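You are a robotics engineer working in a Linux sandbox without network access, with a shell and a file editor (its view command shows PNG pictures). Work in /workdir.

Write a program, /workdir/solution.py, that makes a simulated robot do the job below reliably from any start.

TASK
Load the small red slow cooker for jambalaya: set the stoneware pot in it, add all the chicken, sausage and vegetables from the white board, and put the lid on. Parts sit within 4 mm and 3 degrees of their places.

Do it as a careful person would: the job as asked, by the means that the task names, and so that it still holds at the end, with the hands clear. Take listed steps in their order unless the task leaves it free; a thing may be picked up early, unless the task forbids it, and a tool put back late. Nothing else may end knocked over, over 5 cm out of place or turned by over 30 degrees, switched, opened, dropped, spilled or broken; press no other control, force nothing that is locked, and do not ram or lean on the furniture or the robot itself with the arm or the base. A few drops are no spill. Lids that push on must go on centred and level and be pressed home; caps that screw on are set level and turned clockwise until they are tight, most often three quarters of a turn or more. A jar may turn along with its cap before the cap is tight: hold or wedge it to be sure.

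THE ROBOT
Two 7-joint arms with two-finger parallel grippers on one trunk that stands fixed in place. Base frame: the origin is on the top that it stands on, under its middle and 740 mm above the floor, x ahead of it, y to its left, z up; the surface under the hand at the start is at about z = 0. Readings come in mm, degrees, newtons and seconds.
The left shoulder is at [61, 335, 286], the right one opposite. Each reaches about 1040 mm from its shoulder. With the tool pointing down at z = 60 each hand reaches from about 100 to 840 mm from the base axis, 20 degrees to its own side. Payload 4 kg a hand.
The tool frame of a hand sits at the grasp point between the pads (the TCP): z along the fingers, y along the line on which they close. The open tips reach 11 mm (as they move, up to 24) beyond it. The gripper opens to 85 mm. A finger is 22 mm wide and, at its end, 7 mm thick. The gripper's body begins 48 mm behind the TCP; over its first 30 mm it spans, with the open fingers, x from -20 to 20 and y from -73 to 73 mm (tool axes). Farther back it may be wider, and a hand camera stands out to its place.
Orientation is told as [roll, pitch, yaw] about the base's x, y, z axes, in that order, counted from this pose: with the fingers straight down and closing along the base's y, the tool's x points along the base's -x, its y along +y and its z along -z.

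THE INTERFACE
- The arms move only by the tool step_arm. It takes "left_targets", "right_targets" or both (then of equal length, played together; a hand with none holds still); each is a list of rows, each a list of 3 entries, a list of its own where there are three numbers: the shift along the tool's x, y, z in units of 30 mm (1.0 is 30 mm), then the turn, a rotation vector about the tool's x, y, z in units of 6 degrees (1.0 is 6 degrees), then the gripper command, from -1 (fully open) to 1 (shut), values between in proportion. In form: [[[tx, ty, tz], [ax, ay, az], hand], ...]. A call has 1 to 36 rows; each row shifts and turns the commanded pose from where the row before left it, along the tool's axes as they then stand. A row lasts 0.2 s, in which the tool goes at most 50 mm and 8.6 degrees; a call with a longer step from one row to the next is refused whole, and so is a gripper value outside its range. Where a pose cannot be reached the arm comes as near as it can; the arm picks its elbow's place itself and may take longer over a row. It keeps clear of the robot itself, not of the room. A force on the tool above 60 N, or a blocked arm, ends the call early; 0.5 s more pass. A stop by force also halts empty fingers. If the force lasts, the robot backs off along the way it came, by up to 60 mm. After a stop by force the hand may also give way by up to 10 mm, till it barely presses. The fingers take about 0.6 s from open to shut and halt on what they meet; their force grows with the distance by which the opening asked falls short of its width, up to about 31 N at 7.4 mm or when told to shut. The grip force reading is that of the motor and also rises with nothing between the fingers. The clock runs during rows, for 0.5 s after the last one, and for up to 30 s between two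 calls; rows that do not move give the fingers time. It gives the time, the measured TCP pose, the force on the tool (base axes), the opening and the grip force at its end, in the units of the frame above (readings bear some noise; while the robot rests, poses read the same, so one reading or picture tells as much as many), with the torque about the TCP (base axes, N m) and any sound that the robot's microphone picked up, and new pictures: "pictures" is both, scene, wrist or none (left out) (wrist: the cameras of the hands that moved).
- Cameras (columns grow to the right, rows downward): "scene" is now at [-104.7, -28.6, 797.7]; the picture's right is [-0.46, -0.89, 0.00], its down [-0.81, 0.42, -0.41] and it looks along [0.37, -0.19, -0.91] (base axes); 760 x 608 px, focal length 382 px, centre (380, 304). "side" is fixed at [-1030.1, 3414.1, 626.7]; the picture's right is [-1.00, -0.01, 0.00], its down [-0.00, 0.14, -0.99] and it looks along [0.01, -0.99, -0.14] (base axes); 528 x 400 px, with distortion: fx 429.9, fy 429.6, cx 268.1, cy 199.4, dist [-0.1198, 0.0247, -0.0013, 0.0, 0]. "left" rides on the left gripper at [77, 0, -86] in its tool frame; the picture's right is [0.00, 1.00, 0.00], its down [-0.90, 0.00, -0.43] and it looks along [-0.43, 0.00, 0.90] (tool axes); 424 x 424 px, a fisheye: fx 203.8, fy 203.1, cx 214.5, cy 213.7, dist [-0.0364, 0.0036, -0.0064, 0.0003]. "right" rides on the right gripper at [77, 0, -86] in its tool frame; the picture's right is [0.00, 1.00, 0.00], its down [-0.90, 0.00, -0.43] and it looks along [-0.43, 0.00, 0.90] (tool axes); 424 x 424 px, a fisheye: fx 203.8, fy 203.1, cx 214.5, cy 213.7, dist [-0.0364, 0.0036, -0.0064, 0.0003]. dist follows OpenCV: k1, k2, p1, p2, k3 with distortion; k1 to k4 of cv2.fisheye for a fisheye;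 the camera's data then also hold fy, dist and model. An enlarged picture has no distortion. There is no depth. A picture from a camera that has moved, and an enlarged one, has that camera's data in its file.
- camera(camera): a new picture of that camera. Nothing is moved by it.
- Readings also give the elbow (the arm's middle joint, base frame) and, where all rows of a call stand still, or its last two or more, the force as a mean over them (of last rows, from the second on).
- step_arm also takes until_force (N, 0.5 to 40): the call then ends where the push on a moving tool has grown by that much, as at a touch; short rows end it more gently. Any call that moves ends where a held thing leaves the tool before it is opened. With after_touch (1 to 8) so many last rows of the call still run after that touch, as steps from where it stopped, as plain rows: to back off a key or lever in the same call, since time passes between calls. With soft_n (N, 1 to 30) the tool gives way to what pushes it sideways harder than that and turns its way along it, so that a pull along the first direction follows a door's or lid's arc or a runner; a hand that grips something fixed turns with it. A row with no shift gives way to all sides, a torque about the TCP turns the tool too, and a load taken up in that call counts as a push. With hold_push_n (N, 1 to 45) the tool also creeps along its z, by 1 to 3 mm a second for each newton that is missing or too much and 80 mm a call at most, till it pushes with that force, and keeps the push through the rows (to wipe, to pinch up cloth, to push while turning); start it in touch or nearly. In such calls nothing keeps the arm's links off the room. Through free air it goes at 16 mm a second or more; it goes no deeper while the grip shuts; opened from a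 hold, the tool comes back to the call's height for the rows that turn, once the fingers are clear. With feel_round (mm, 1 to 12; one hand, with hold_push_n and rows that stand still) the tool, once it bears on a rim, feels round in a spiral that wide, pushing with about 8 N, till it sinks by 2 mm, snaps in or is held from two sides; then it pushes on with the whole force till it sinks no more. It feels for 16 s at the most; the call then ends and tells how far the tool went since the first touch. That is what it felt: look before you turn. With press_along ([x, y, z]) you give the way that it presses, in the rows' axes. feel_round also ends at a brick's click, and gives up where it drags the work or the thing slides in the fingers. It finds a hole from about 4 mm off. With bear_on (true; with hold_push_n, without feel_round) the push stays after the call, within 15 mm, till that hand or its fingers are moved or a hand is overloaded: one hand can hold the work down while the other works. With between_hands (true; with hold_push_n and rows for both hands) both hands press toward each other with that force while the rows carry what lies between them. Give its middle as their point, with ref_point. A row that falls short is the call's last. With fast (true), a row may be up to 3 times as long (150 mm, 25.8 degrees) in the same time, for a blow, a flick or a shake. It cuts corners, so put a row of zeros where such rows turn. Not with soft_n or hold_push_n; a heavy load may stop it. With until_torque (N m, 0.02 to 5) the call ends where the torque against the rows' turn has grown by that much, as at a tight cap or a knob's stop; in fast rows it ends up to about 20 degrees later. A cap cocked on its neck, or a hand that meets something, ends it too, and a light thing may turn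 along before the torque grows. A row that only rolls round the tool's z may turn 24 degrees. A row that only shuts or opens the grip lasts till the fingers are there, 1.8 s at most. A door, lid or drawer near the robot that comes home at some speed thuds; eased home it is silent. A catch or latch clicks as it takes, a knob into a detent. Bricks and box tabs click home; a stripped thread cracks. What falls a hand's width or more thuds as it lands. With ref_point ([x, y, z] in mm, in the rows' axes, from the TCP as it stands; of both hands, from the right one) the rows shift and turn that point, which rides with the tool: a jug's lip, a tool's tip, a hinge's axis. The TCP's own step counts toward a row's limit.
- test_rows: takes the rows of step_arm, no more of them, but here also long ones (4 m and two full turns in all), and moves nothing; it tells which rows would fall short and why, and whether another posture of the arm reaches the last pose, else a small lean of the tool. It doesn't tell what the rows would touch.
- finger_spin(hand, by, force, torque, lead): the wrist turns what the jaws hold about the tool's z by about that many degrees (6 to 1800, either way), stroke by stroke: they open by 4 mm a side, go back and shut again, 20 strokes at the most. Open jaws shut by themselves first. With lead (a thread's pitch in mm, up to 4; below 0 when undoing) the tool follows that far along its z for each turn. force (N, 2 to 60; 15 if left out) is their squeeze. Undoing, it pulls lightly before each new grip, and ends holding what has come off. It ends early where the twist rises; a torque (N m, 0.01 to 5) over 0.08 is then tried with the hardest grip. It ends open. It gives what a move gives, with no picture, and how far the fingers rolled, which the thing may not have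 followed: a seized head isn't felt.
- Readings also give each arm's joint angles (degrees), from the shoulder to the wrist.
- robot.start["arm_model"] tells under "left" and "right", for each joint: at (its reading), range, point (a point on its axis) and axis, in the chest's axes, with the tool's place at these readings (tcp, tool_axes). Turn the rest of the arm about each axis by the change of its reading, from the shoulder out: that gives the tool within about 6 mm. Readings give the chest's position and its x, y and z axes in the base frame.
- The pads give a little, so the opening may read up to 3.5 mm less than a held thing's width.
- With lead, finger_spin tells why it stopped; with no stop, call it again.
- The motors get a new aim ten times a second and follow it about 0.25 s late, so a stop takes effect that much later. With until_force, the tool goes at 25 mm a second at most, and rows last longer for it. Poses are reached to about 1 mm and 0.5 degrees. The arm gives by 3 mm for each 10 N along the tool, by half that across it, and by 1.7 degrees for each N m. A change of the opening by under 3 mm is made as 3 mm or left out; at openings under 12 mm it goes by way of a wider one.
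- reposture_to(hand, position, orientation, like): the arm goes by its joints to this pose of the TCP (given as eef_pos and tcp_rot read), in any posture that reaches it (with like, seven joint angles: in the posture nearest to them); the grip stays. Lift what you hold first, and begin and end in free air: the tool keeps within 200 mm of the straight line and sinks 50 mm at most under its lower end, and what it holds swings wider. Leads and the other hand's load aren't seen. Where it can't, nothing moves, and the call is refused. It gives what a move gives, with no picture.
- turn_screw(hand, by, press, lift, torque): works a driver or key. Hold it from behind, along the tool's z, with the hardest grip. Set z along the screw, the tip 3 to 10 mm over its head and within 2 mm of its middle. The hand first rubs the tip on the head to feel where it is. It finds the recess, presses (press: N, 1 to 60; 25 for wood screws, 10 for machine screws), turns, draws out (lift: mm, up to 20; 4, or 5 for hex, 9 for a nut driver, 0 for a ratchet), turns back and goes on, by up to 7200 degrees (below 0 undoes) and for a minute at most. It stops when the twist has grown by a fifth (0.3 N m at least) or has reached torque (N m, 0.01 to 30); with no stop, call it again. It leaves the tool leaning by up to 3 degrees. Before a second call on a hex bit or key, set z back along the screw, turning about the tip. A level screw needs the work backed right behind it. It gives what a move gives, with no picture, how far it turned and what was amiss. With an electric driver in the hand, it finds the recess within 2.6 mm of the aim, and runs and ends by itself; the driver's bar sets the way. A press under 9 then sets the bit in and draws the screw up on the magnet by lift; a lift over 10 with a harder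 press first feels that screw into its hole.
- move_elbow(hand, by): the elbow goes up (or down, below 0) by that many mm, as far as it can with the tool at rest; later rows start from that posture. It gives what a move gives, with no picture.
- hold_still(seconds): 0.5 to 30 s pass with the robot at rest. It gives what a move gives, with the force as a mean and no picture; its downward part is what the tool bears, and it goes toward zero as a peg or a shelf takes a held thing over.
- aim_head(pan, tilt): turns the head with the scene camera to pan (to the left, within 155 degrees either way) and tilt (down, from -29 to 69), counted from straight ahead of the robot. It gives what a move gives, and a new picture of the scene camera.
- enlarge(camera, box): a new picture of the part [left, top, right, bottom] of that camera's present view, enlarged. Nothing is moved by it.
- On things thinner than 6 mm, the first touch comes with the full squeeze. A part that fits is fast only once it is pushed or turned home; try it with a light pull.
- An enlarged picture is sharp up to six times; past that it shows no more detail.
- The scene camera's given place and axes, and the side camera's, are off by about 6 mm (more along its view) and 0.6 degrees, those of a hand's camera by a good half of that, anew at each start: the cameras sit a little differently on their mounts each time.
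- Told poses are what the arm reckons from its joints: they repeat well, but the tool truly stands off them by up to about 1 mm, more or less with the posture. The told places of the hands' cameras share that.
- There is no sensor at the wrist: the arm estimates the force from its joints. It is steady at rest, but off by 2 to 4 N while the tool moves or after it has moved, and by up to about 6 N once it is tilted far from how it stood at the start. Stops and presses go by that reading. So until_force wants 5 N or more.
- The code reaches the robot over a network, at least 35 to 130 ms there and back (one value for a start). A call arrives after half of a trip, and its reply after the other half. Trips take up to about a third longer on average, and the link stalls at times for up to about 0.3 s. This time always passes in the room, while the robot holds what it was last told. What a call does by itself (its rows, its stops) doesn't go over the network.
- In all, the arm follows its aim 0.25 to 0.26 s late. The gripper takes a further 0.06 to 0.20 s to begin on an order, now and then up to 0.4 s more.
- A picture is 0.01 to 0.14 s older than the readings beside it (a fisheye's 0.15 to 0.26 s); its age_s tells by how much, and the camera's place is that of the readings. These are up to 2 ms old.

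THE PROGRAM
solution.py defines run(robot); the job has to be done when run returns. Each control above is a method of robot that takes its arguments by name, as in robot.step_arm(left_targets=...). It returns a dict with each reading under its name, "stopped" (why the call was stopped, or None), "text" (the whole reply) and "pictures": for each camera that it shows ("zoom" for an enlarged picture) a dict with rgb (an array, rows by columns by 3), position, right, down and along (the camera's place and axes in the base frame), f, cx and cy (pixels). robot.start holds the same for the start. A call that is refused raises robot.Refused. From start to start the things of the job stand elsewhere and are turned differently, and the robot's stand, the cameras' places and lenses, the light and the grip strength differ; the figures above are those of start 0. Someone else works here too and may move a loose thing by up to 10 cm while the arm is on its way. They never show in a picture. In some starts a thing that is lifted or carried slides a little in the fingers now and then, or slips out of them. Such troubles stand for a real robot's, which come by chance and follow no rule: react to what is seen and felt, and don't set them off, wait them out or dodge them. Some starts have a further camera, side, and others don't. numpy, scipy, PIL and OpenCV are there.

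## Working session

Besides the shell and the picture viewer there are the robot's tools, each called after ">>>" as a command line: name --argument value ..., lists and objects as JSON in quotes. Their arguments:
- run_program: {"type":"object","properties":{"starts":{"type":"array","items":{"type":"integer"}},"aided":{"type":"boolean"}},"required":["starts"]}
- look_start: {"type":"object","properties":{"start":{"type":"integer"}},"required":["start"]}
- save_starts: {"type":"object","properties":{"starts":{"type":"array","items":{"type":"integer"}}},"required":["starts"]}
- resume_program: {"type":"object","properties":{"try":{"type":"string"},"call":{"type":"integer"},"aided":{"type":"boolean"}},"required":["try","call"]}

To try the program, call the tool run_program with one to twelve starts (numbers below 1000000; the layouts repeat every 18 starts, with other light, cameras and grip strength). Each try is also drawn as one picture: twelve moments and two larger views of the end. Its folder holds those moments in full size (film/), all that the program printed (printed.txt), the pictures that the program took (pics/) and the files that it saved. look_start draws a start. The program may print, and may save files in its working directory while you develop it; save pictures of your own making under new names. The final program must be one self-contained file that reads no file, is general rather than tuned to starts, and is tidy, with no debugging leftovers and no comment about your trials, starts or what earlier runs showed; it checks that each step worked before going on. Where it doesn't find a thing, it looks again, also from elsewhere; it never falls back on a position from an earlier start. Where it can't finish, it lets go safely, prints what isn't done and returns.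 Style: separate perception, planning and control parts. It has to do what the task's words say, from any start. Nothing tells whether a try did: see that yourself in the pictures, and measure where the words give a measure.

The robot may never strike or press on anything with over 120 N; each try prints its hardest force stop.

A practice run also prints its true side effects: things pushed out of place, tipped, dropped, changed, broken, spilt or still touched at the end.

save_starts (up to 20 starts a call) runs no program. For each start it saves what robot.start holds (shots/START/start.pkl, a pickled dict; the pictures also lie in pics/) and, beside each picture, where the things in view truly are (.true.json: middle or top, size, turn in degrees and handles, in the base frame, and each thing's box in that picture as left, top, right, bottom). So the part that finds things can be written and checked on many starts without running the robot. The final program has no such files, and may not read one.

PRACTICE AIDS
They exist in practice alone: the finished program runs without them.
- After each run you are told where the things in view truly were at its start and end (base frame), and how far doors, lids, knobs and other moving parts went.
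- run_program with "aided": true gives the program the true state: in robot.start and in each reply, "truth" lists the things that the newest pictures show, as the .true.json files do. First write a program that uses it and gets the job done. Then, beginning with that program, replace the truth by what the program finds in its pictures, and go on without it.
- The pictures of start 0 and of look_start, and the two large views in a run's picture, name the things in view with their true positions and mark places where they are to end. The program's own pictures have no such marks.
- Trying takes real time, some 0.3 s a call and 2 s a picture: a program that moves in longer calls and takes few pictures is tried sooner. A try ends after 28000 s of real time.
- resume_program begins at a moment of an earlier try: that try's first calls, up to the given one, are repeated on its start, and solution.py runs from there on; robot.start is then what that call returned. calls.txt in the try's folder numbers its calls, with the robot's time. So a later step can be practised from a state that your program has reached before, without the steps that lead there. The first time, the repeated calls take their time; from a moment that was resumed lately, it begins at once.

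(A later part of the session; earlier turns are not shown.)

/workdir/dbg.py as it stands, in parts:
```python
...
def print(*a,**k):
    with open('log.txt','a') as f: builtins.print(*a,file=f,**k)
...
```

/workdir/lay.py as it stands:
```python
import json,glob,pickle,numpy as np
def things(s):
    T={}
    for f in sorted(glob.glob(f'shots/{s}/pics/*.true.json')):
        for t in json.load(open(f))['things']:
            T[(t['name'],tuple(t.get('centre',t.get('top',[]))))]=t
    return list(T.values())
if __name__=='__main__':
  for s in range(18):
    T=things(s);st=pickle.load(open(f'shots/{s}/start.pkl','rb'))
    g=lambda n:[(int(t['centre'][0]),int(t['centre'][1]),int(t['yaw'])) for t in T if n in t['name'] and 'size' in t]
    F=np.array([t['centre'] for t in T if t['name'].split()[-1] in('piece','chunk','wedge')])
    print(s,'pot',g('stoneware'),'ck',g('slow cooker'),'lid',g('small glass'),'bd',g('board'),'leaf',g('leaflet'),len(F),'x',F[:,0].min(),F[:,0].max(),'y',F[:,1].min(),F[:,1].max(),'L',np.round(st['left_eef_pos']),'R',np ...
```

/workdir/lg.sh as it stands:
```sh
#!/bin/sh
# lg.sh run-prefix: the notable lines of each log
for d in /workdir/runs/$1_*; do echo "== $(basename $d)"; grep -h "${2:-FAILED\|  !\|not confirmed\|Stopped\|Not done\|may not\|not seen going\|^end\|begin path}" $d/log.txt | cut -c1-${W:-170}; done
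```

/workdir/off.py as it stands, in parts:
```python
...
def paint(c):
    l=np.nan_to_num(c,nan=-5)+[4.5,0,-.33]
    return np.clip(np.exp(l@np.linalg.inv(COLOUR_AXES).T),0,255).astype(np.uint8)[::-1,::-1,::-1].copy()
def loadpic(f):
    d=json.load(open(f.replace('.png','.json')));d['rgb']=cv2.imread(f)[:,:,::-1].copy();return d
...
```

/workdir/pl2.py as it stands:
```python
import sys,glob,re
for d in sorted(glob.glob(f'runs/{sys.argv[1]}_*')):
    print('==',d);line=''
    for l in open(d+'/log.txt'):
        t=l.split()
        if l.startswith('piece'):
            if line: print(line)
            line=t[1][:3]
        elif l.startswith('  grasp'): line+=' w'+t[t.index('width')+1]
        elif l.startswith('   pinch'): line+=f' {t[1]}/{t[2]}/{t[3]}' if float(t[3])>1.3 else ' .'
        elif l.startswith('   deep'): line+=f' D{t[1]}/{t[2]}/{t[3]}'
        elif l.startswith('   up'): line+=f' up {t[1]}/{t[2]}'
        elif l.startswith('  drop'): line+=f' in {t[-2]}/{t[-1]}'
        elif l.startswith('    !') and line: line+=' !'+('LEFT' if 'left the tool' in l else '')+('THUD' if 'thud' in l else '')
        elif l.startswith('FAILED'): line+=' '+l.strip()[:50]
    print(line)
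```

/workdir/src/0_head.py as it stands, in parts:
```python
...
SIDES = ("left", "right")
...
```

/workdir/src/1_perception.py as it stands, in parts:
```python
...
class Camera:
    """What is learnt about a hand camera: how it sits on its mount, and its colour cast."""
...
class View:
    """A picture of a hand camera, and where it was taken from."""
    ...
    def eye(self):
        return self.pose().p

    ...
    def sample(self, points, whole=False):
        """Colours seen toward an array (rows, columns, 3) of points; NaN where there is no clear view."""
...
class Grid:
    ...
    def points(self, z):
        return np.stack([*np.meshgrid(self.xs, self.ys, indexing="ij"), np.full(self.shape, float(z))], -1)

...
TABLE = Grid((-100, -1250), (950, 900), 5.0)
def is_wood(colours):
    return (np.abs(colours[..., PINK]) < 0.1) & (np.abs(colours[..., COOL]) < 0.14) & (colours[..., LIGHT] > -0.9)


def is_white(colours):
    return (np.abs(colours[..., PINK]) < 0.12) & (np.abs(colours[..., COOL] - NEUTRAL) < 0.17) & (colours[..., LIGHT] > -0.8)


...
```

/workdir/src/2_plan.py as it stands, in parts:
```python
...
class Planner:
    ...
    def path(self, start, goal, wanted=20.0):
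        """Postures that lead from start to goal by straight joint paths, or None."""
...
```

>>> run_program --starts '[74,57,54,55,58,59]' --aided true

```text
start 74: the program ran to its end; ended at 1120 s after 732 calls; force stops 0; side effects: none; picture: runs/037_start74/film.png
truly, at the start (base frame, mm): small red slow cooker middle [304.0, -392.0, 59.0], turned -83.0 degrees; black stoneware pot middle [242.0, -705.0, 48.0], turned -7.0 degrees; chicken piece middle [112.0, -51.0, 12.0], turned 10.0 degrees; chicken piece middle [110.0, -236.0, 12.0], turned 31.0 degrees; tomato chunk middle [475.0, -31.0, 10.0], turned -91.0 degrees; tomato chunk middle [372.0, -9.0, 18.0], turned 81.0 degrees; celery piece middle [44.0, -160.0, 9.0], turned -65.0 degrees; celery piece middle [370.0, -81.0, 17.0], turned 139.0 degrees; bell pepper piece middle [286.0, -155.0, 17.0], turned -51.0 degrees; onion wedge middle [308.0, -76.0, 18.0], turned 136.0 degrees; sausage piece middle [289.0, -12.0, 20.0], turned -147.0 degrees; sausage piece middle [157.0, 42.0, 12.0], turned -97.0 degrees; sausage piece middle [217.0, -93.0, 20.0], turned -65.0 degrees; small glass lid middle [554.0, -243.0, 26.0], turned -90.0 degrees; shrimp platter leaflet middle [642.0, 85.0, 133.0], turned -90.0 degrees; jambalaya leaflet middle [620.0, -619.0, 133.0], turned -90.0 degrees
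truly, at the end (base frame, mm): small red slow cooker middle [304.0, -392.0, 59.0], turned -83.0 degrees; black stoneware pot middle [297.0, -392.0, 84.0], turned -82.0 degrees; chicken piece middle [318.0, -358.0, 54.0], turned -120.0 degrees; tomato chunk middle [354.0, -365.0, 58.0], turned -128.0 degrees; tomato chunk middle [299.0, -390.0, 56.0], turned 16.0 degrees; celery piece middle [333.0, -413.0, 75.0], turned 150.0 degrees; sausage piece middle [309.0, -413.0, 54.0], turned 127.0 degrees; small glass lid middle [297.0, -392.0, 150.0], turned -90.0 degrees
truly, parts that move: small cooker dial turns from 0 (shut) to 180 (open) degrees: 0 at the start, 0 to 0 on the way, 0 at the end

start 57: the program ran to its end; ended at 988 s after 621 calls; force stops 0; side effects: none; picture: runs/037_start57/film.png
truly, at the start (base frame, mm): small red slow cooker middle [264.0, -250.0, 59.0], turned -86.0 degrees; black stoneware pot middle [265.0, -552.0, 48.0], turned -100.0 degrees; chicken piece middle [198.0, -63.0, 20.0], turned 152.0 degrees; chicken piece middle [334.0, 127.0, 20.0], turned -157.0 degrees; tomato chunk middle [274.0, 4.0, 18.0], turned 18.0 degrees; tomato chunk middle [423.0, 145.0, 10.0], turned -81.0 degrees; celery piece middle [187.0, 5.0, 17.0], turned 144.0 degrees; celery piece middle [252.0, 197.0, 13.0], turned -108.0 degrees; bell pepper piece middle [433.0, 85.0, 9.0], turned 118.0 degrees; onion wedge middle [44.0, -142.0, 10.0], turned 40.0 degrees; sausage piece middle [108.0, 53.0, 12.0], turned -92.0 degrees; sausage piece middle [343.0, 18.0, 20.0], turned 120.0 degrees; sausage piece middle [317.0, 183.0, 17.0], turned 116.0 degrees; small glass lid middle [509.0, -95.0, 26.0], turned -81.0 degrees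; jambalaya leaflet middle [579.0, -447.0, 133.0], turned -85.0 degrees; shrimp platter leaflet middle [592.0, 235.0, 133.0], turned -90.0 degrees
truly, at the end (base frame, mm): small red slow cooker middle [263.0, -250.0, 59.0], turned -86.0 degrees; black stoneware pot middle [256.0, -250.0, 84.0], turned -86.0 degrees; chicken piece middle [295.0, -227.0, 54.0], turned -147.0 degrees; chicken piece middle [241.0, -267.0, 54.0], turned 151.0 degrees; tomato chunk middle [267.0, -215.0, 65.0], turned 44.0 degrees; tomato chunk middle [198.0, -283.0, 58.0], turned 28.0 degrees; celery piece middle [280.0, -290.0, 52.0], turned 113.0 degrees; celery piece middle [248.0, -236.0, 59.0], turned -25.0 degrees; bell pepper piece middle [243.0, -304.0, 52.0], turned 124.0 degrees; onion wedge middle [288.0, -194.0, 57.0], turned 172.0 degrees; sausage piece middle [217.0, -227.0, 54.0], turned 96.0 degrees; sausage piece middle [254.0, -189.0, 54.0], turned -63.0 degrees; small glass lid middle [255.0, -250.0, 150.0], turned -76.0 degrees; cooked shrimp middle [219.0, 425.0, 16.0], turned -20.0 degrees; blue shrimp platter middle [318.0, 630.0, 12.0], turned -90.0 degrees; small cooker dial middle [135.0, -258.0, 49.0], turned to 0.0 degrees (shut 0.0, open 180.0)
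truly, parts that move: small cooker dial turns from 0 (shut) to 180 (open) degrees: 0 at the start, 0 to 0 on the way, 0 at the end

start 54: the program ran to its end; ended at 1382 s after 832 calls; force stops 10, the hardest at 84 N; side effects: none; picture: runs/037_start54/film.png
truly, at the start (base frame, mm): small red slow cooker middle [306.0, -190.0, 59.0], turned -90.0 degrees; black stoneware pot middle [286.0, -476.0, 48.0], turned -84.0 degrees; chicken piece middle [333.0, 53.0, 20.0], turned -175.0 degrees; chicken piece middle [307.0, 1.0, 20.0], turned -146.0 degrees; tomato chunk middle [336.0, 107.0, 18.0], turned 9.0 degrees; tomato chunk middle [240.0, 5.0, 18.0], turned 173.0 degrees; celery piece middle [84.0, 42.0, 9.0], turned 159.0 degrees; celery piece middle [49.0, 135.0, 9.0], turned 154.0 degrees; bell pepper piece middle [221.0, 131.0, 17.0], turned 9.0 degrees; onion wedge middle [420.0, 147.0, 10.0], turned 121.0 degrees; sausage piece middle [151.0, 111.0, 17.0], turned 82.0 degrees; sausage piece middle [390.0, 207.0, 12.0], turned -101.0 degrees; sausage piece middle [244.0, 178.0, 20.0], turned -101.0 degrees; small glass lid middle [504.0, -46.0, 26.0], turned -95.0 degrees; shrimp platter leaflet middle [592.0, 285.0, 133.0], turned -90.0 degrees; cooked shrimp middle [399.0, 309.0, 16.0], turned -5.0 degrees
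truly, at the end (base frame, mm): small red slow cooker middle [293.0, -188.0, 59.0], turned -87.0 degrees; black stoneware pot middle [287.0, -187.0, 84.0], turned -87.0 degrees; chicken piece middle [277.0, -207.0, 54.0], turned 142.0 degrees; chicken piece middle [325.0, -163.0, 54.0], turned -147.0 degrees; tomato chunk middle [299.0, -165.0, 74.0], turned 123.0 degrees; bell pepper piece middle [291.0, -184.0, 61.0], turned 34.0 degrees; onion wedge middle [329.0, -188.0, 77.0], turned 27.0 degrees; sausage piece middle [256.0, -170.0, 54.0], turned 51.0 degrees; sausage piece middle [285.0, -143.0, 54.0], turned -9.0 degrees; small glass lid middle [287.0, -188.0, 150.0], turned -95.0 degrees; cooked shrimp middle [219.0, 475.0, 16.0], turned -20.0 degrees; jambalaya leaflet middle [581.0, -346.0, 133.0], turned -86.0 degrees; blue shrimp platter middle [318.0, 680.0, 12.0], turned -90.0 degrees; cooked shrimp middle [218.0, 392.0, 16.0], turned 20.0 degrees; cooked shrimp middle [310.0, 475.0, 16.0], turned -30.0 degrees; small cooker dial middle [164.0, -194.0, 49.0], turned to 0.0 degrees (shut 0.0, open 180.0)
truly, parts that move: small cooker dial turns from 0 (shut) to 180 (open) degrees: 0 at the start, 0 to 0 on the way, 0 at the end

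start 55: the program ran to its end; ended at 921 s after 569 calls; force stops 0; side effects: none; picture: runs/037_start55/film.png
truly, at the start (base frame, mm): small red slow cooker middle [356.0, -140.0, 59.0], turned -90.0 degrees; black stoneware pot middle [320.0, -481.0, 48.0], turned -138.0 degrees; chicken piece middle [358.0, 97.0, 20.0], turned 115.0 degrees; chicken piece middle [262.0, 32.0, 20.0], turned 78.0 degrees; tomato chunk middle [469.0, 212.0, 10.0], turned -81.0 degrees; tomato chunk middle [372.0, 170.0, 18.0], turned -26.0 degrees; celery piece middle [269.0, 108.0, 17.0], turned 108.0 degrees; celery piece middle [315.0, 300.0, 14.0], turned 143.0 degrees; bell pepper piece middle [144.0, 157.0, 9.0], turned -33.0 degrees; onion wedge middle [138.0, 90.0, 10.0], turned -171.0 degrees; sausage piece middle [159.0, 9.0, 12.0], turned 48.0 degrees; sausage piece middle [177.0, -172.0, 12.0], turned 61.0 degrees; sausage piece middle [102.0, 229.0, 12.0], turned -134.0 degrees; small glass lid middle [567.0, 5.0, 26.0], turned -99.0 degrees; shrimp platter leaflet middle [642.0, 335.0, 133.0], turned -90.0 degrees; small cooker dial middle [227.0, -140.0, 49.0], turned to 0.0 degrees (shut 0.0, open 180.0)
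truly, at the end (base frame, mm): small red slow cooker middle [356.0, -140.0, 59.0], turned -90.0 degrees; black stoneware pot middle [349.0, -141.0, 84.0], turned -89.0 degrees; chicken piece middle [372.0, -180.0, 54.0], turned 120.0 degrees; chicken piece middle [337.0, -122.0, 54.0], turned 49.0 degrees; tomato chunk middle [375.0, -93.0, 56.0], turned -56.0 degrees; tomato chunk middle [313.0, -113.0, 78.0], turned -45.0 degrees; celery piece middle [346.0, -161.0, 59.0], turned 87.0 degrees; celery piece middle [308.0, -144.0, 71.0], turned -86.0 degrees; onion wedge middle [410.0, -147.0, 51.0], turned -134.0 degrees; sausage piece middle [311.0, -165.0, 54.0], turned 38.0 degrees; sausage piece middle [379.0, -124.0, 54.0], turned 82.0 degrees; sausage piece middle [295.0, -116.0, 56.0], turned -96.0 degrees; small glass lid middle [350.0, -142.0, 150.0], turned -99.0 degrees; cooked shrimp middle [271.0, 522.0, 16.0], turned -19.0 degrees; cooked shrimp middle [271.0, 439.0, 16.0], turned 21.0 degrees; jambalaya leaflet middle [634.0, -331.0, 133.0], turned -90.0 degrees
truly, parts that move: small cooker dial turns from 0 (shut) to 180 (open) degrees: 0 at the start, 0 to 0 on the way, 0 at the end

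start 58: the program ran to its end; ended at 1077 s after 660 calls; force stops 0; side effects: none; picture: runs/037_start58/film.png
truly, at the start (base frame, mm): small red slow cooker middle [356.0, -290.0, 59.0], turned -90.0 degrees; black stoneware pot middle [368.0, -611.0, 48.0], turned 26.0 degrees; chicken piece middle [505.0, 79.0, 12.0], turned -125.0 degrees; chicken piece middle [75.0, 91.0, 12.0], turned 89.0 degrees; tomato chunk middle [130.0, 200.0, 10.0], turned 83.0 degrees; tomato chunk middle [105.0, -101.0, 10.0], turned -60.0 degrees; celery piece middle [318.0, 143.0, 9.0], turned 97.0 degrees; celery piece middle [172.0, -258.0, 9.0], turned -1.0 degrees; bell pepper piece middle [178.0, -68.0, 9.0], turned -2.0 degrees; onion wedge middle [372.0, -27.0, 18.0], turned 30.0 degrees; sausage piece middle [294.0, -50.0, 20.0], turned 90.0 degrees; sausage piece middle [412.0, 115.0, 16.0], turned 128.0 degrees; sausage piece middle [294.0, 0.0, 20.0], turned 64.0 degrees; small glass lid middle [548.0, -149.0, 26.0], turned -100.0 degrees; shrimp platter leaflet middle [642.0, 185.0, 133.0], turned -90.0 degrees; cooked shrimp middle [449.0, 209.0, 16.0], turned -5.0 degrees
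truly, at the end (base frame, mm): small red slow cooker middle [356.0, -290.0, 59.0], turned -90.0 degrees; black stoneware pot middle [347.0, -290.0, 84.0], turned 91.0 degrees; chicken piece middle [335.0, -306.0, 54.0], turned 150.0 degrees; chicken piece middle [358.0, -272.0, 54.0], turned 46.0 degrees; tomato chunk middle [381.0, -339.0, 56.0], turned 69.0 degrees; tomato chunk middle [358.0, -314.0, 73.0], turned -157.0 degrees; celery piece middle [350.0, -352.0, 70.0], turned 87.0 degrees; celery piece middle [395.0, -261.0, 51.0], turned -76.0 degrees; bell pepper piece middle [343.0, -339.0, 59.0], turned -89.0 degrees; sausage piece middle [326.0, -253.0, 54.0], turned 119.0 degrees; sausage piece middle [298.0, -326.0, 56.0], turned -80.0 degrees; sausage piece middle [387.0, -310.0, 54.0], turned 30.0 degrees; small glass lid middle [348.0, -289.0, 150.0], turned -100.0 degrees; blue shrimp platter middle [368.0, 580.0, 12.0], turned -90.0 degrees
truly, parts that move: small cooker dial turns from 0 (shut) to 180 (open) degrees: 0 at the start, 0 to 0 on the way, 0 at the end

start 59: the program ran to its end; ended at 1000 s after 627 calls; force stops 0; side effects: none; picture: runs/037_start59/film.png
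truly, at the start (base frame, mm): small red slow cooker middle [355.0, -290.0, 59.0], turned -90.0 degrees; black stoneware pot middle [315.0, -614.0, 48.0], turned 31.0 degrees; chicken piece middle [57.0, 84.0, 12.0], turned -43.0 degrees; chicken piece middle [391.0, -87.0, 20.0], turned 104.0 degrees; tomato chunk middle [126.0, -92.0, 10.0], turned -82.0 degrees; tomato chunk middle [221.0, 86.0, 18.0], turned 12.0 degrees; celery piece middle [351.0, 103.0, 17.0], turned -122.0 degrees; celery piece middle [471.0, 21.0, 9.0], turned -62.0 degrees; bell pepper piece middle [233.0, 154.0, 14.0], turned -68.0 degrees; onion wedge middle [282.0, -71.0, 18.0], turned 56.0 degrees; sausage piece middle [114.0, -192.0, 12.0], turned 169.0 degrees; sausage piece middle [444.0, 96.0, 12.0], turned 12.0 degrees; sausage piece middle [52.0, -83.0, 12.0], turned -147.0 degrees; small glass lid middle [548.0, -142.0, 26.0], turned -95.0 degrees; jambalaya leaflet middle [642.0, -476.0, 133.0], turned -90.0 degrees; small cooker dial middle [226.0, -289.0, 49.0], turned to 0.0 degrees (shut 0.0, open 180.0)
truly, at the end (base frame, mm): small red slow cooker middle [355.0, -290.0, 59.0], turned -90.0 degrees; black stoneware pot middle [348.0, -289.0, 84.0], turned 90.0 degrees; chicken piece middle [342.0, -304.0, 54.0], turned -69.0 degrees; chicken piece middle [358.0, -271.0, 54.0], turned 62.0 degrees; tomato chunk middle [355.0, -351.0, 56.0], turned -116.0 degrees; tomato chunk middle [353.0, -328.0, 79.0], turned -84.0 degrees; celery piece middle [405.0, -255.0, 58.0], turned 32.0 degrees; celery piece middle [308.0, -337.0, 65.0], turned -119.0 degrees; bell pepper piece middle [327.0, -332.0, 60.0], turned -116.0 degrees; onion wedge middle [368.0, -326.0, 52.0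], turned -11.0 degrees; sausage piece middle [402.0, -288.0, 54.0], turned 98.0 degrees; sausage piece middle [326.0, -253.0, 54.0], turned 85.0 degrees; sausage piece middle [310.0, -291.0, 54.0], turned -104.0 degrees; small glass lid middle [349.0, -289.0, 150.0], turned -95.0 degrees; blue shrimp platter middle [368.0, 580.0, 12.0], turned -90.0 degrees
truly, parts that move: small cooker dial turns from 0 (shut) to 180 (open) degrees: 0 at the start, 0 to 0 on the way, 0 at the end
```

```bash
cd /workdir; python pl2.py 037 | grep "==\|^tom\|!\|FAILED"; W=100 ./lg.sh 037 "FAILED\|not confirmed\|Stopped\|Not done\|may not\|not seen going\|begin path" | uniq -c
```

```text
== runs/037_start54
 FAILED put_in the pot is not where it was seen
chi w16 FAILED piece the piece is not where it was seen
sau ! FAILED piece the right arm was stopped (stopped in
sau ! FAILED piece the piece can't be looked at
sau ! FAILED piece the right arm was stopped (stopped in
sau ! FAILED piece the piece can't be looked at
sau ! FAILED piece the piece can't be looked at
sau ! FAILED piece the piece can't be looked at
sau ! FAILED piece the piece can't be looked at
sau ! ! FAILED piece the piece can't be looked at
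sau ! FAILED piece the piece can't be looked at
sau ! FAILED piece the piece can't be looked at
sau ! !
sau !LEFT FAILED piece the piece can't be looked at
sau ! !
sau ! !
sau ! !
sau ! ! !
sau ! ! ! ! FAILED piece the left arm was stopped (stopped in 
sau ! ! ! ! ! FAILED piece the piece can't be looked at
sau ! ! ! !
sau ! ! !
sau ! !
sau ! ! ! ! !
sau ! !
sau ! ! !
sau ! !
sau ! ! ! ! ! ! FAILED piece the piece can't be looked at
sau ! ! !
sau ! ! ! ! ! w30 ! ! ! ! ! ! ! ! ! ! ! ! ! ! ! ! ! ! ! ! ! ! ! ! ! ! . ! ! ! 26.6/27.4/1.9 ! D22.9/26.3/13.4 ! ! ! ! ! ! in 26.3/12.9 ! !
sau ! ! ! ! w30 ! ! ! ! ! ! ! ! ! ! ! ! ! ! ! ! ! ! ! ! ! ! ! ! ! ! . ! ! ! 26.7/27.4/2.2 ! D22.9/25.9/13.3 ! ! ! ! ! ! in 25.9/13.4 ! !
sau ! ! ! ! w30 ! ! ! ! ! ! ! ! ! ! ! ! ! ! ! ! ! ! ! ! ! ! ! ! ! ! . ! D22.9/25.9/12.6 ! ! ! ! ! ! in 25.9/12.9 ! !
oni ! ! ! ! w25 ! ! ! ! ! ! ! ! ! ! ! ! ! ! ! . ! ! ! . ! ! ! . ! ! ! 25.1/25.9/2.3 ! D21.4/25.9/15.5 ! ! ! ! ! ! in 25.9/15.5 ! !
pep ! ! ! ! w29 ! ! ! ! ! ! ! ! ! ! ! ! ! ! ! ! ! ! ! 28.7/29.2/1.4 ! D24.7/28.5/12.9 ! ! ! ! ! ! in 28.5/13.0 ! !
cel ! ! ! ! w34 ! ! ! ! ! ! ! ! ! ! ! ! ! ! ! ! ! ! ! ! ! ! ! ! ! ! . ! ! ! 31.0/31.4/1.6 ! D26.9/30.0/12.6 ! ! ! ! ! ! in 30.0/12.5 ! !
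cel ! ! ! ! w30 ! ! ! ! ! ! ! ! ! ! ! ! ! ! ! ! ! ! ! ! . ! ! ! ! 28.4/28.9/1.5 ! D24.4/27.8/9.1 ! ! ! ! ! ! in 27.4/11.3 ! !
tom ! !
tom ! ! ! ! w32 ! ! ! ! ! ! ! ! ! ! ! ! ! ! ! ! ! ! ! ! ! ! ! ! ! ! ! ! ! ! ! . ! ! ! 26.3/26.3/1.6 D26.3/26.3/1.2 ! ! ! ! ! ! ! ! ! in 26.6/1.9 ! !
tom ! ! ! ! w31 ! ! ! ! ! ! ! ! ! ! ! ! ! ! ! ! ! ! ! ! ! ! ! ! ! ! ! ! ! ! ! . ! ! ! 25.8/26.3/1.9 D25.8/26.3/1.8 ! ! ! ! ! ! in 26.3/2.4 ! ! ! ! ! ! ! ! ! ! ! ! ! ! ! ! ! ! ! ! ! ! ! !
chi ! ! ! !
chi ! !
chi ! !
chi ! ! ! ! ! ! ! ! ! ! ! ! ! ! ! ! ! ! ! !
== runs/037_start55
tom w31 . 26.5/26.2/1.9 D26.5/26.2/2.1 in 26.2/1.2
tom w30 . D26.4/26.9/1.4 in 26.9/1.2
== runs/037_start57
tom
tom w30 . D26.9/26.7/1.2 in 26.7/1.3
tom w29 . . D26.2/27.3/0.8 in 26.7/0.9 FAILED put_on the lid doesn't sink into the pot
== runs/037_start58
cel w32 FAILED piece the piece is not gripped
tom w35 . . . D29.4/29.9/0.4 in 29.9/0.9
tom w33 . . . D29.1/29.6/1.0 in 29.6/1.3
== runs/037_start59
tom w29 . 28.2/28.8/1.6 D28.2/28.8/1.7 FAILED piece the piece has slipped from the finger
tom w34 . . 29.2/29.5/2.9 D29.2/29.5/1.5 in 29.5/0.2
tom w31 . . . D26.1/27.1/0.9 in 27.1/0.6
== runs/037_start74
sau w29 FAILED piece the piece is not gripped
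cel w29 . 28.2/28.8/1.4 D24.3/27.6/8.6 !LEFTTHUD FAILED piece the right arm was stopped (stopped in
tom w29 . . . D26.2/27.2/1.1 in 27.2/0.9
tom w30 . D26.7/27.2/0.5 in 26.8/0.1
      1 == 037_start54
      1 FAILED put_in the pot is not where it was seen
      3   not confirmed None
      1   not confirmed sausage
      1   begin path 0 score 0.0 None r 245.3 [516.4, -220.3, 120.3] [-0.1, -0.1, 90.2] err [1.1 0.2] F [-1.
      1 FAILED piece the piece is not where it was seen
      4   not confirmed None
      1   not confirmed sausage
      1   not confirmed None
      1   begin path 0 score 0.4 stopped in row 28 (right hand): the force on the tool passed its limit at 7
      1 FAILED piece the right arm was stopped (stopped in row 28 (right hand): the force on the tool passed
      5   not confirmed None
      1   begin path 2 score 15.5 stopped in row 3 (right hand): the force on the tool passed its limit at 8
      1 FAILED piece the piece can't be looked at
      1   begin path 0 score -7.6 stopped in row 17 (right hand): the force on the tool passed its limit at 
      1 FAILED piece the right arm was stopped (stopped in row 17 (right hand): the force on the tool passed
      1   begin path 2 score 12.3 stopped (left hand): the force on the tool passed its limit at 60 N (the r
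      1 FAILED piece the piece can't be looked at
      1   begin path 1 score 14.9 stopped (left hand): the force on the tool passed its limit at 60 N (the r
      1 FAILED piece the piece can't be looked at
      1   begin path 2 score 14.8 stopped in row 3 (right hand): the force on the tool passed its limit at 8
      1 FAILED piece the piece can't be looked at
      1   not confirmed None
      1   begin path 2 score 15.0 stopped (right hand): the arm was blocked (forearm on something outside); 
      1 FAILED piece the piece can't be looked at
      1   begin path 1 score 11.2 stopped in row 3 (right hand): the force on the tool passed its limit at 7
      1 FAILED piece the piece can't be looked at
      1   begin path 1 score 24.8 stopped (right hand): the arm was blocked (hand on something outside); the
      1 FAILED piece the piece can't be looked at
      1   begin path 0 score 29.4 stopped in row 5 (right hand): the arm was blocked (hand on something outs
      1 FAILED piece the piece can't be looked at
      1   not confirmed None
      1   begin path 0 score 28.9 stopped in row 3 (right hand): the held thing left the tool; the commanded
      1 FAILED piece the piece can't be looked at
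      4   not confirmed None
      1   begin path 0 score -28.3 stopped in row 17 (left hand): the force on the tool passed its limit at 
      1 FAILED piece the left arm was stopped (stopped in row 17 (left hand): the force on the tool passed i
      1   begin path 2 score 17.8 stopped (right hand): the force on the tool passed its limit at 60 N (the 
      1 FAILED piece the piece can't be looked at
      7   not confirmed None
      1   begin path 2 score 17.5 stopped in row 3 (right hand): the force on the tool passed its limit at 7
      1 FAILED piece the piece can't be looked at
      6   not confirmed None
      1 == 037_start55
      1   begin path 1 score -3.7 None l 250.9 [232.8, -117.2, 148.8] [0.0, 0.2, 43.2] err [0.6 0.2] F [0.5,
      1 == 037_start57
      2   not confirmed None
      1 FAILED put_on the lid doesn't sink into the pot
      1 == 037_start58
      1   not confirmed None
      1   begin path 1 score -4.3 None l 557.7 [235.2, -209.8, 149.1] [0.2, -0.1, 41.4] err [0.5 0.3] F [1.3
      1   begin path 0 score 1.9 None l 572.8 [175.3, -191.5, 91.0] [-0.1, 41.8, 89.9] err [0.4 0.2] F [1.0,
      1 FAILED piece the piece is not gripped
      1   not confirmed None
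      1 == 037_start59
      1 FAILED piece the piece has slipped from the fingers
      1 == 037_start74
      1   begin path 0 score 1.7 None r 147.5 [144.1, -196.0, 105.1] [10.4, -30.0, -150.4] err [0.9 0.4] F [
      1 FAILED piece the piece is not gripped
      1   not confirmed None
      1   begin path 0 score 28.2 stopped in row 8 (right hand): the held thing left the tool; the commanded
      1 FAILED piece the right arm was stopped (stopped in row 8 (right hand): the held thing left the tool;
      1   not confirmed None
```

```bash
cd /workdir && grep -v "pinch\|feel\|carry" runs/037_start54/log.txt | cut -c1-330 | head -48
```

```text
SURVEY t 55.2 (730.0, -650.0) leaf [array([505.,  85., 505., 505.]), array([ 485., -634.,  455., -216.])] ('cooker', array([ 295.9, -189.7,    0. ])) ('pot', array([ 284.4, -475. ,    0. ])) ('lid', array([505.9, -50.2,   0. ]))
    11 celery(54,128) celery(88,37) chicken(308,-7) chicken(335,46) onion(421,143) pepper(224,125) sausage(248,172) sausage(393,201) sausage(152,104) tomato(244,-3) tomato(338,100)
  calib 4 [1.44, -2.23, 0.84, 0.09, -0.05, -0.03, 297.89, -189.8] [0.3, 0.45, 0.38, 0.28]
  yaw 90.0 [0.1 0.2]
  cooker [ 297.9 -189.8    0. ] 90.1 TRUE small red slow cooker err [-0.1  0.2] z [0.0, 118.0] yaw -90.0 tilt 0 yawerr 0.1
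  pot circle (0.86, array([ 285.9, -476.3,   92.5]), 107.9)
  yaw 96.0 [0.5 0.4]
  pot [ 285.9 -476.3    0. ] 96.4 TRUE black stoneware pot err [-0.1 -0.3] z [0.0, 96.0] yaw -84.0 tilt 0 yawerr 0.4
pot plan 13.7 aside 70
  stands (0.11, array([-13.6,   1.9,  92.5]), 108.0)
FAILED put_in the pot is not where it was seen
SURVEY t 133.8 (790.0, -650.0) leaf [array([505.,  80., 505., 500.]), array([ 507., -759.,  463., -341.]), array([ 680., -409.,  710.,    9.])] ('cooker', array([ 297.9, -189.8,    0. ])) ('pot', array([ 235.1, -500.4,    0. ])) ('lid', array([505.9, -50.2,   0. ]))
    19 celery(56,132) celery(86,34) chicken(536,-278) chicken(467,-279) chicken(536,-326) chicken(531,-226) chicken(152,105) chicken(338,49) chicken(311,-5) onion(425,148) pepper(228,127) sausage(657,-315) sausage(653,-260) sausage(566,-280) sausage(252,172) sausage(398,204) tomato(645,-288) tomato(243,-2) tomato(341,103)
  calib 4 [1.25, -2.06, 0.87, 0.16, -0.08, 0.03, 298.05, -189.56] [0.3, 0.49, 0.43, 0.27]
  yaw 90.0 [0.  0.1]
  cooker [ 298.1 -189.6    0. ] 90.1 TRUE small red slow cooker err [0.1 0.4] z [0.0, 118.0] yaw -90.0 tilt 0 yawerr 0.1
  pot circle (0.83, array([ 235.2, -500.6,   92.5]), 108.0)
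  yaw 100.0 [-2.2 -2.3]
  pot [ 235.2 -500.6    0. ] 97.8 TRUE black stoneware pot err [0.2 0.4] z [0.0, 96.0] yaw -82.0 tilt 0 yawerr -0.2
pot plan 12.4 aside -38
  stands (0.29, array([-3. ,  0.7, 92.5]), 110.5)
pot grip 26.3 r 175.4 [279.5, -426.2, 63.4] [23.5, 0.3, 149.8] err [1.1 1.5] F [1.2, 1.1, 2.2] M [0.64, -0.65, 0.13] w 19.2 q [ 20  30  24 138  20  27 -47]
pot over r 189.2 [351.3, -121.6, 213.5] [25.0, -0.1, 142.5] err [0.6 0.5] F [0.6, -1.0, -8.8] M [0.74, -0.54, -0.09] w 19.2 q [ 47  30  12  90   1  85 -74]
  stands (0.35, array([ -0.1,  -0.3, 116.5]), 114.1)
  pot circle (0.79, array([ 298. , -189.1,  128.5]), 108.0)
  yaw 92.0 [-1.7 -1.3]
  pot [ 298.  -189.1   36. ] 90.5 TRUE black stoneware pot err [ 0.  -0.1] z [36.0, 132.0] yaw -89.0 tilt 0 yawerr -0.5
align 0.5 0.5
piece chicken [ 535.9 -326.    15. ] right tries 0 t 217.9
  not confirmed None
piece chicken [ 466.7 -278.8   15. ] right tries 0 t 222.2
  not confirmed None
piece chicken [ 533.1 -326.8   15. ] right tries 1 t 226.3
  not confirmed None
piece chicken [ 536.5 -278.1   15. ] right tries 0 t 230.1
  not confirmed sausage
piece chicken [ 531.2 -225.7   15. ] right tries 0 t 233.8
  begin path 0 score 0.0 None r 245.3 [516.4, -220.3, 120.3] [-0.1, -0.1, 90.2] err [1.1 0.2] F [-1.6, 0.5, 5.0] M [-0.04, -0.11, 0.03] w 50.0 q [ 32  35  29  98 -21  51 -84]
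  grasp [ 515.9 -220.    15. ] slant 4 score 0.0 width 16 tcp [ 516.8 -220.    34.4] lean 0
  piece [ 515.9 -220.    15. ] None TRUE small glass lid err [  11.9 -174. ] z [0.0, 51.0] yaw -95.0 tilt 0
FAILED piece the piece is not where it was seen
piece chicken [ 515.9 -220.    15. ] right tries 1 t 246.5
  not confirmed None
piece chicken [ 567.7 -222.3   15. ] right tries 0 t 250.2
  not confirmed None
piece chicken [ 527.5 -197.6   15. ] right tries 0 t 254.0
  not confirmed None
piece chicken [ 560.3 -235.3   15. ] right tries 1 t 257.8
```

View /workdir/runs/037_start54/film.png

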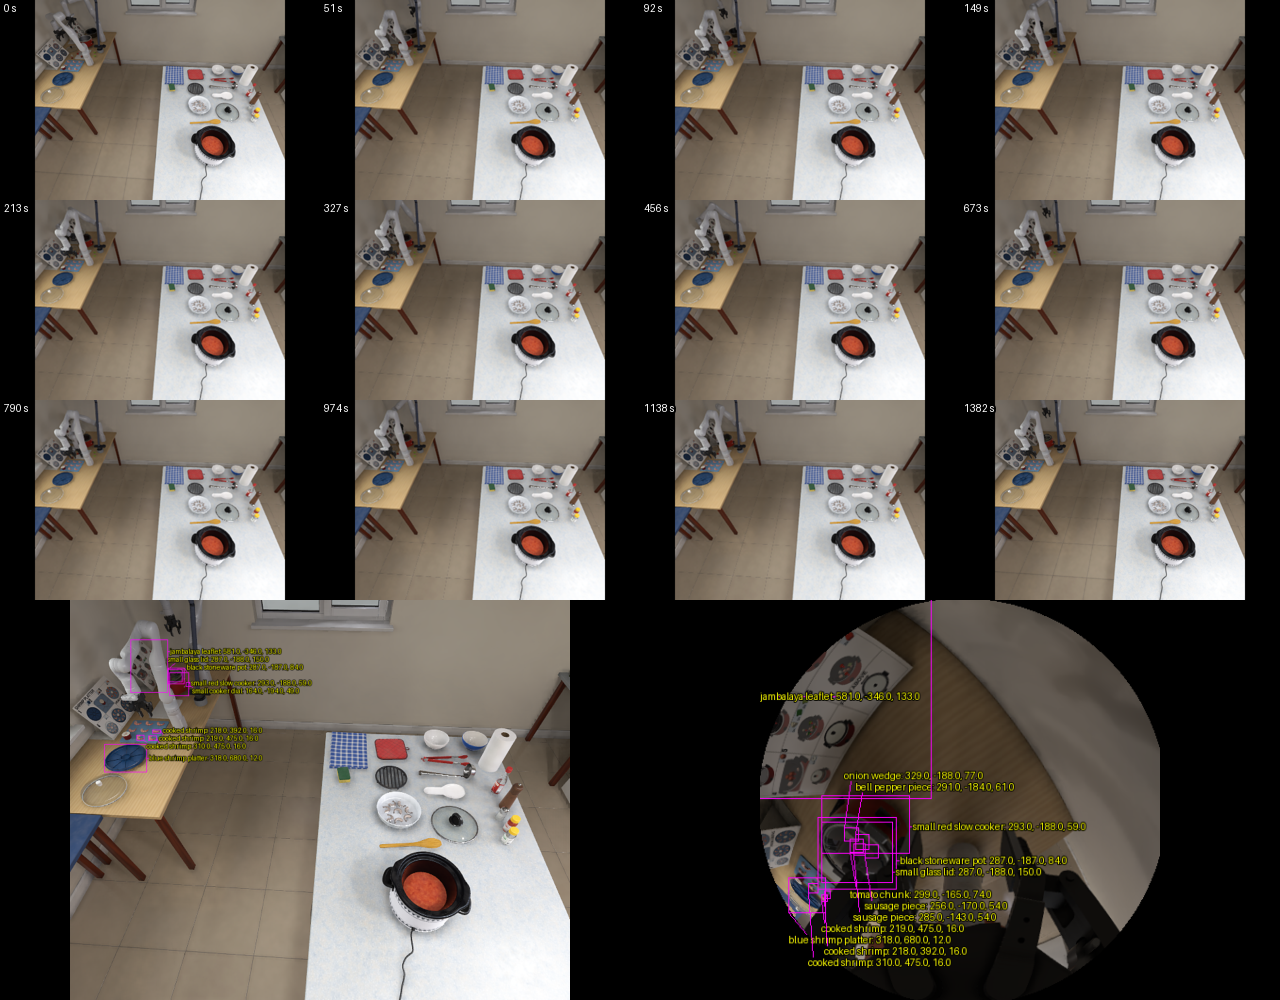

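```bash
cd /workdir && ls runs/037_start54/pics | grep png | head -50 | tr '\n' ' '; cat > t8.py <<'E'
from off import *
import sys
def survey_views(d,upto):
    cams={h:Camera() for h in SIDES};out=[]
    s=int(d.split('start')[-1])
    fs=[f for f in sorted(glob.glob(d+'/pics/*.png'),key=lambda f:int(os.path.basename(f).split('_')[0])) if f.endswith(('left.png','right.png'))]
    for f in fs:
        n=int(os.path.basename(f).split('_')[0])
        if n>upto: break
        p=loadpic(f)
        if n==0 or abs(p['position'][2]-470)<4:
            h='left' if 'left' in f else 'right';v=View(p,cams[h]);v.n=n;v.file=f;out.append(v)
    return out
if __name__=='__main__':
    V=survey_views('runs/037_start54',60);print([(v.n,v.eye.round()) for v in V])
    ims=[]
    for v in V:
        c=v.sample(TABLE.points(0));im=paint(c);w=is_wood(c)[::-1,::-1];wh=is_white(c)[::-1,::-1]
        m=np.zeros_like(im);m[w]=(0,120,200);m[wh]=(255,255,255)
        ims.append(np.hstack([im[:,100:380],m[:,100:380]]))
    while len(ims)%3: ims.append(ims[0]*0)
    cv2.imwrite('v/a.png',np.vstack([np.hstack(ims[i:i+3]) for i in range(0,len(ims),3)]))
E
python t8.py
```

```text
000_left.png 000_right.png 000_scene.png 000_side.png 009_left.png 013_left.png 016_left.png 020_left.png 028_right.png 031_right.png 035_right.png 038_right.png 042_right.png 045_right.png 049_right.png 052_right.png 056_right.png 060_right.png 064_right.png 069_right.png 077_left.png 081_left.png 084_left.png 088_left.png 094_right.png 098_right.png 102_right.png 105_right.png 111_right.png 115_right.png 118_right.png 122_right.png 125_right.png 130_right.png 142_right.png 153_right.png 156_right.png 160_right.png 163_right.png 166_right.png 170_right.png 174_right.png 178_right.png 181_right.png 184_right.png 187_right.png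 191_right.png 195_right.png 233_right.png 242_right.png [(0, array([352., 168., 390.])), (0, array([ 282., -115.,  448.])), (9, array([171., 330., 470.])), (13, array([421., 330., 469.])), (16, array([420., 100., 470.])), (20, array([171., 100., 469.])), (28, array([ 170., -129.,  470.])), (31, array([ 421., -130.,  471.])), (35, array([ 420., -360.,  471.])), (38, array([ 170., -360.,  470.])), (42, array([ 169., -470.,  471.])), (45, array([ 420., -470.,  471.]))]
```

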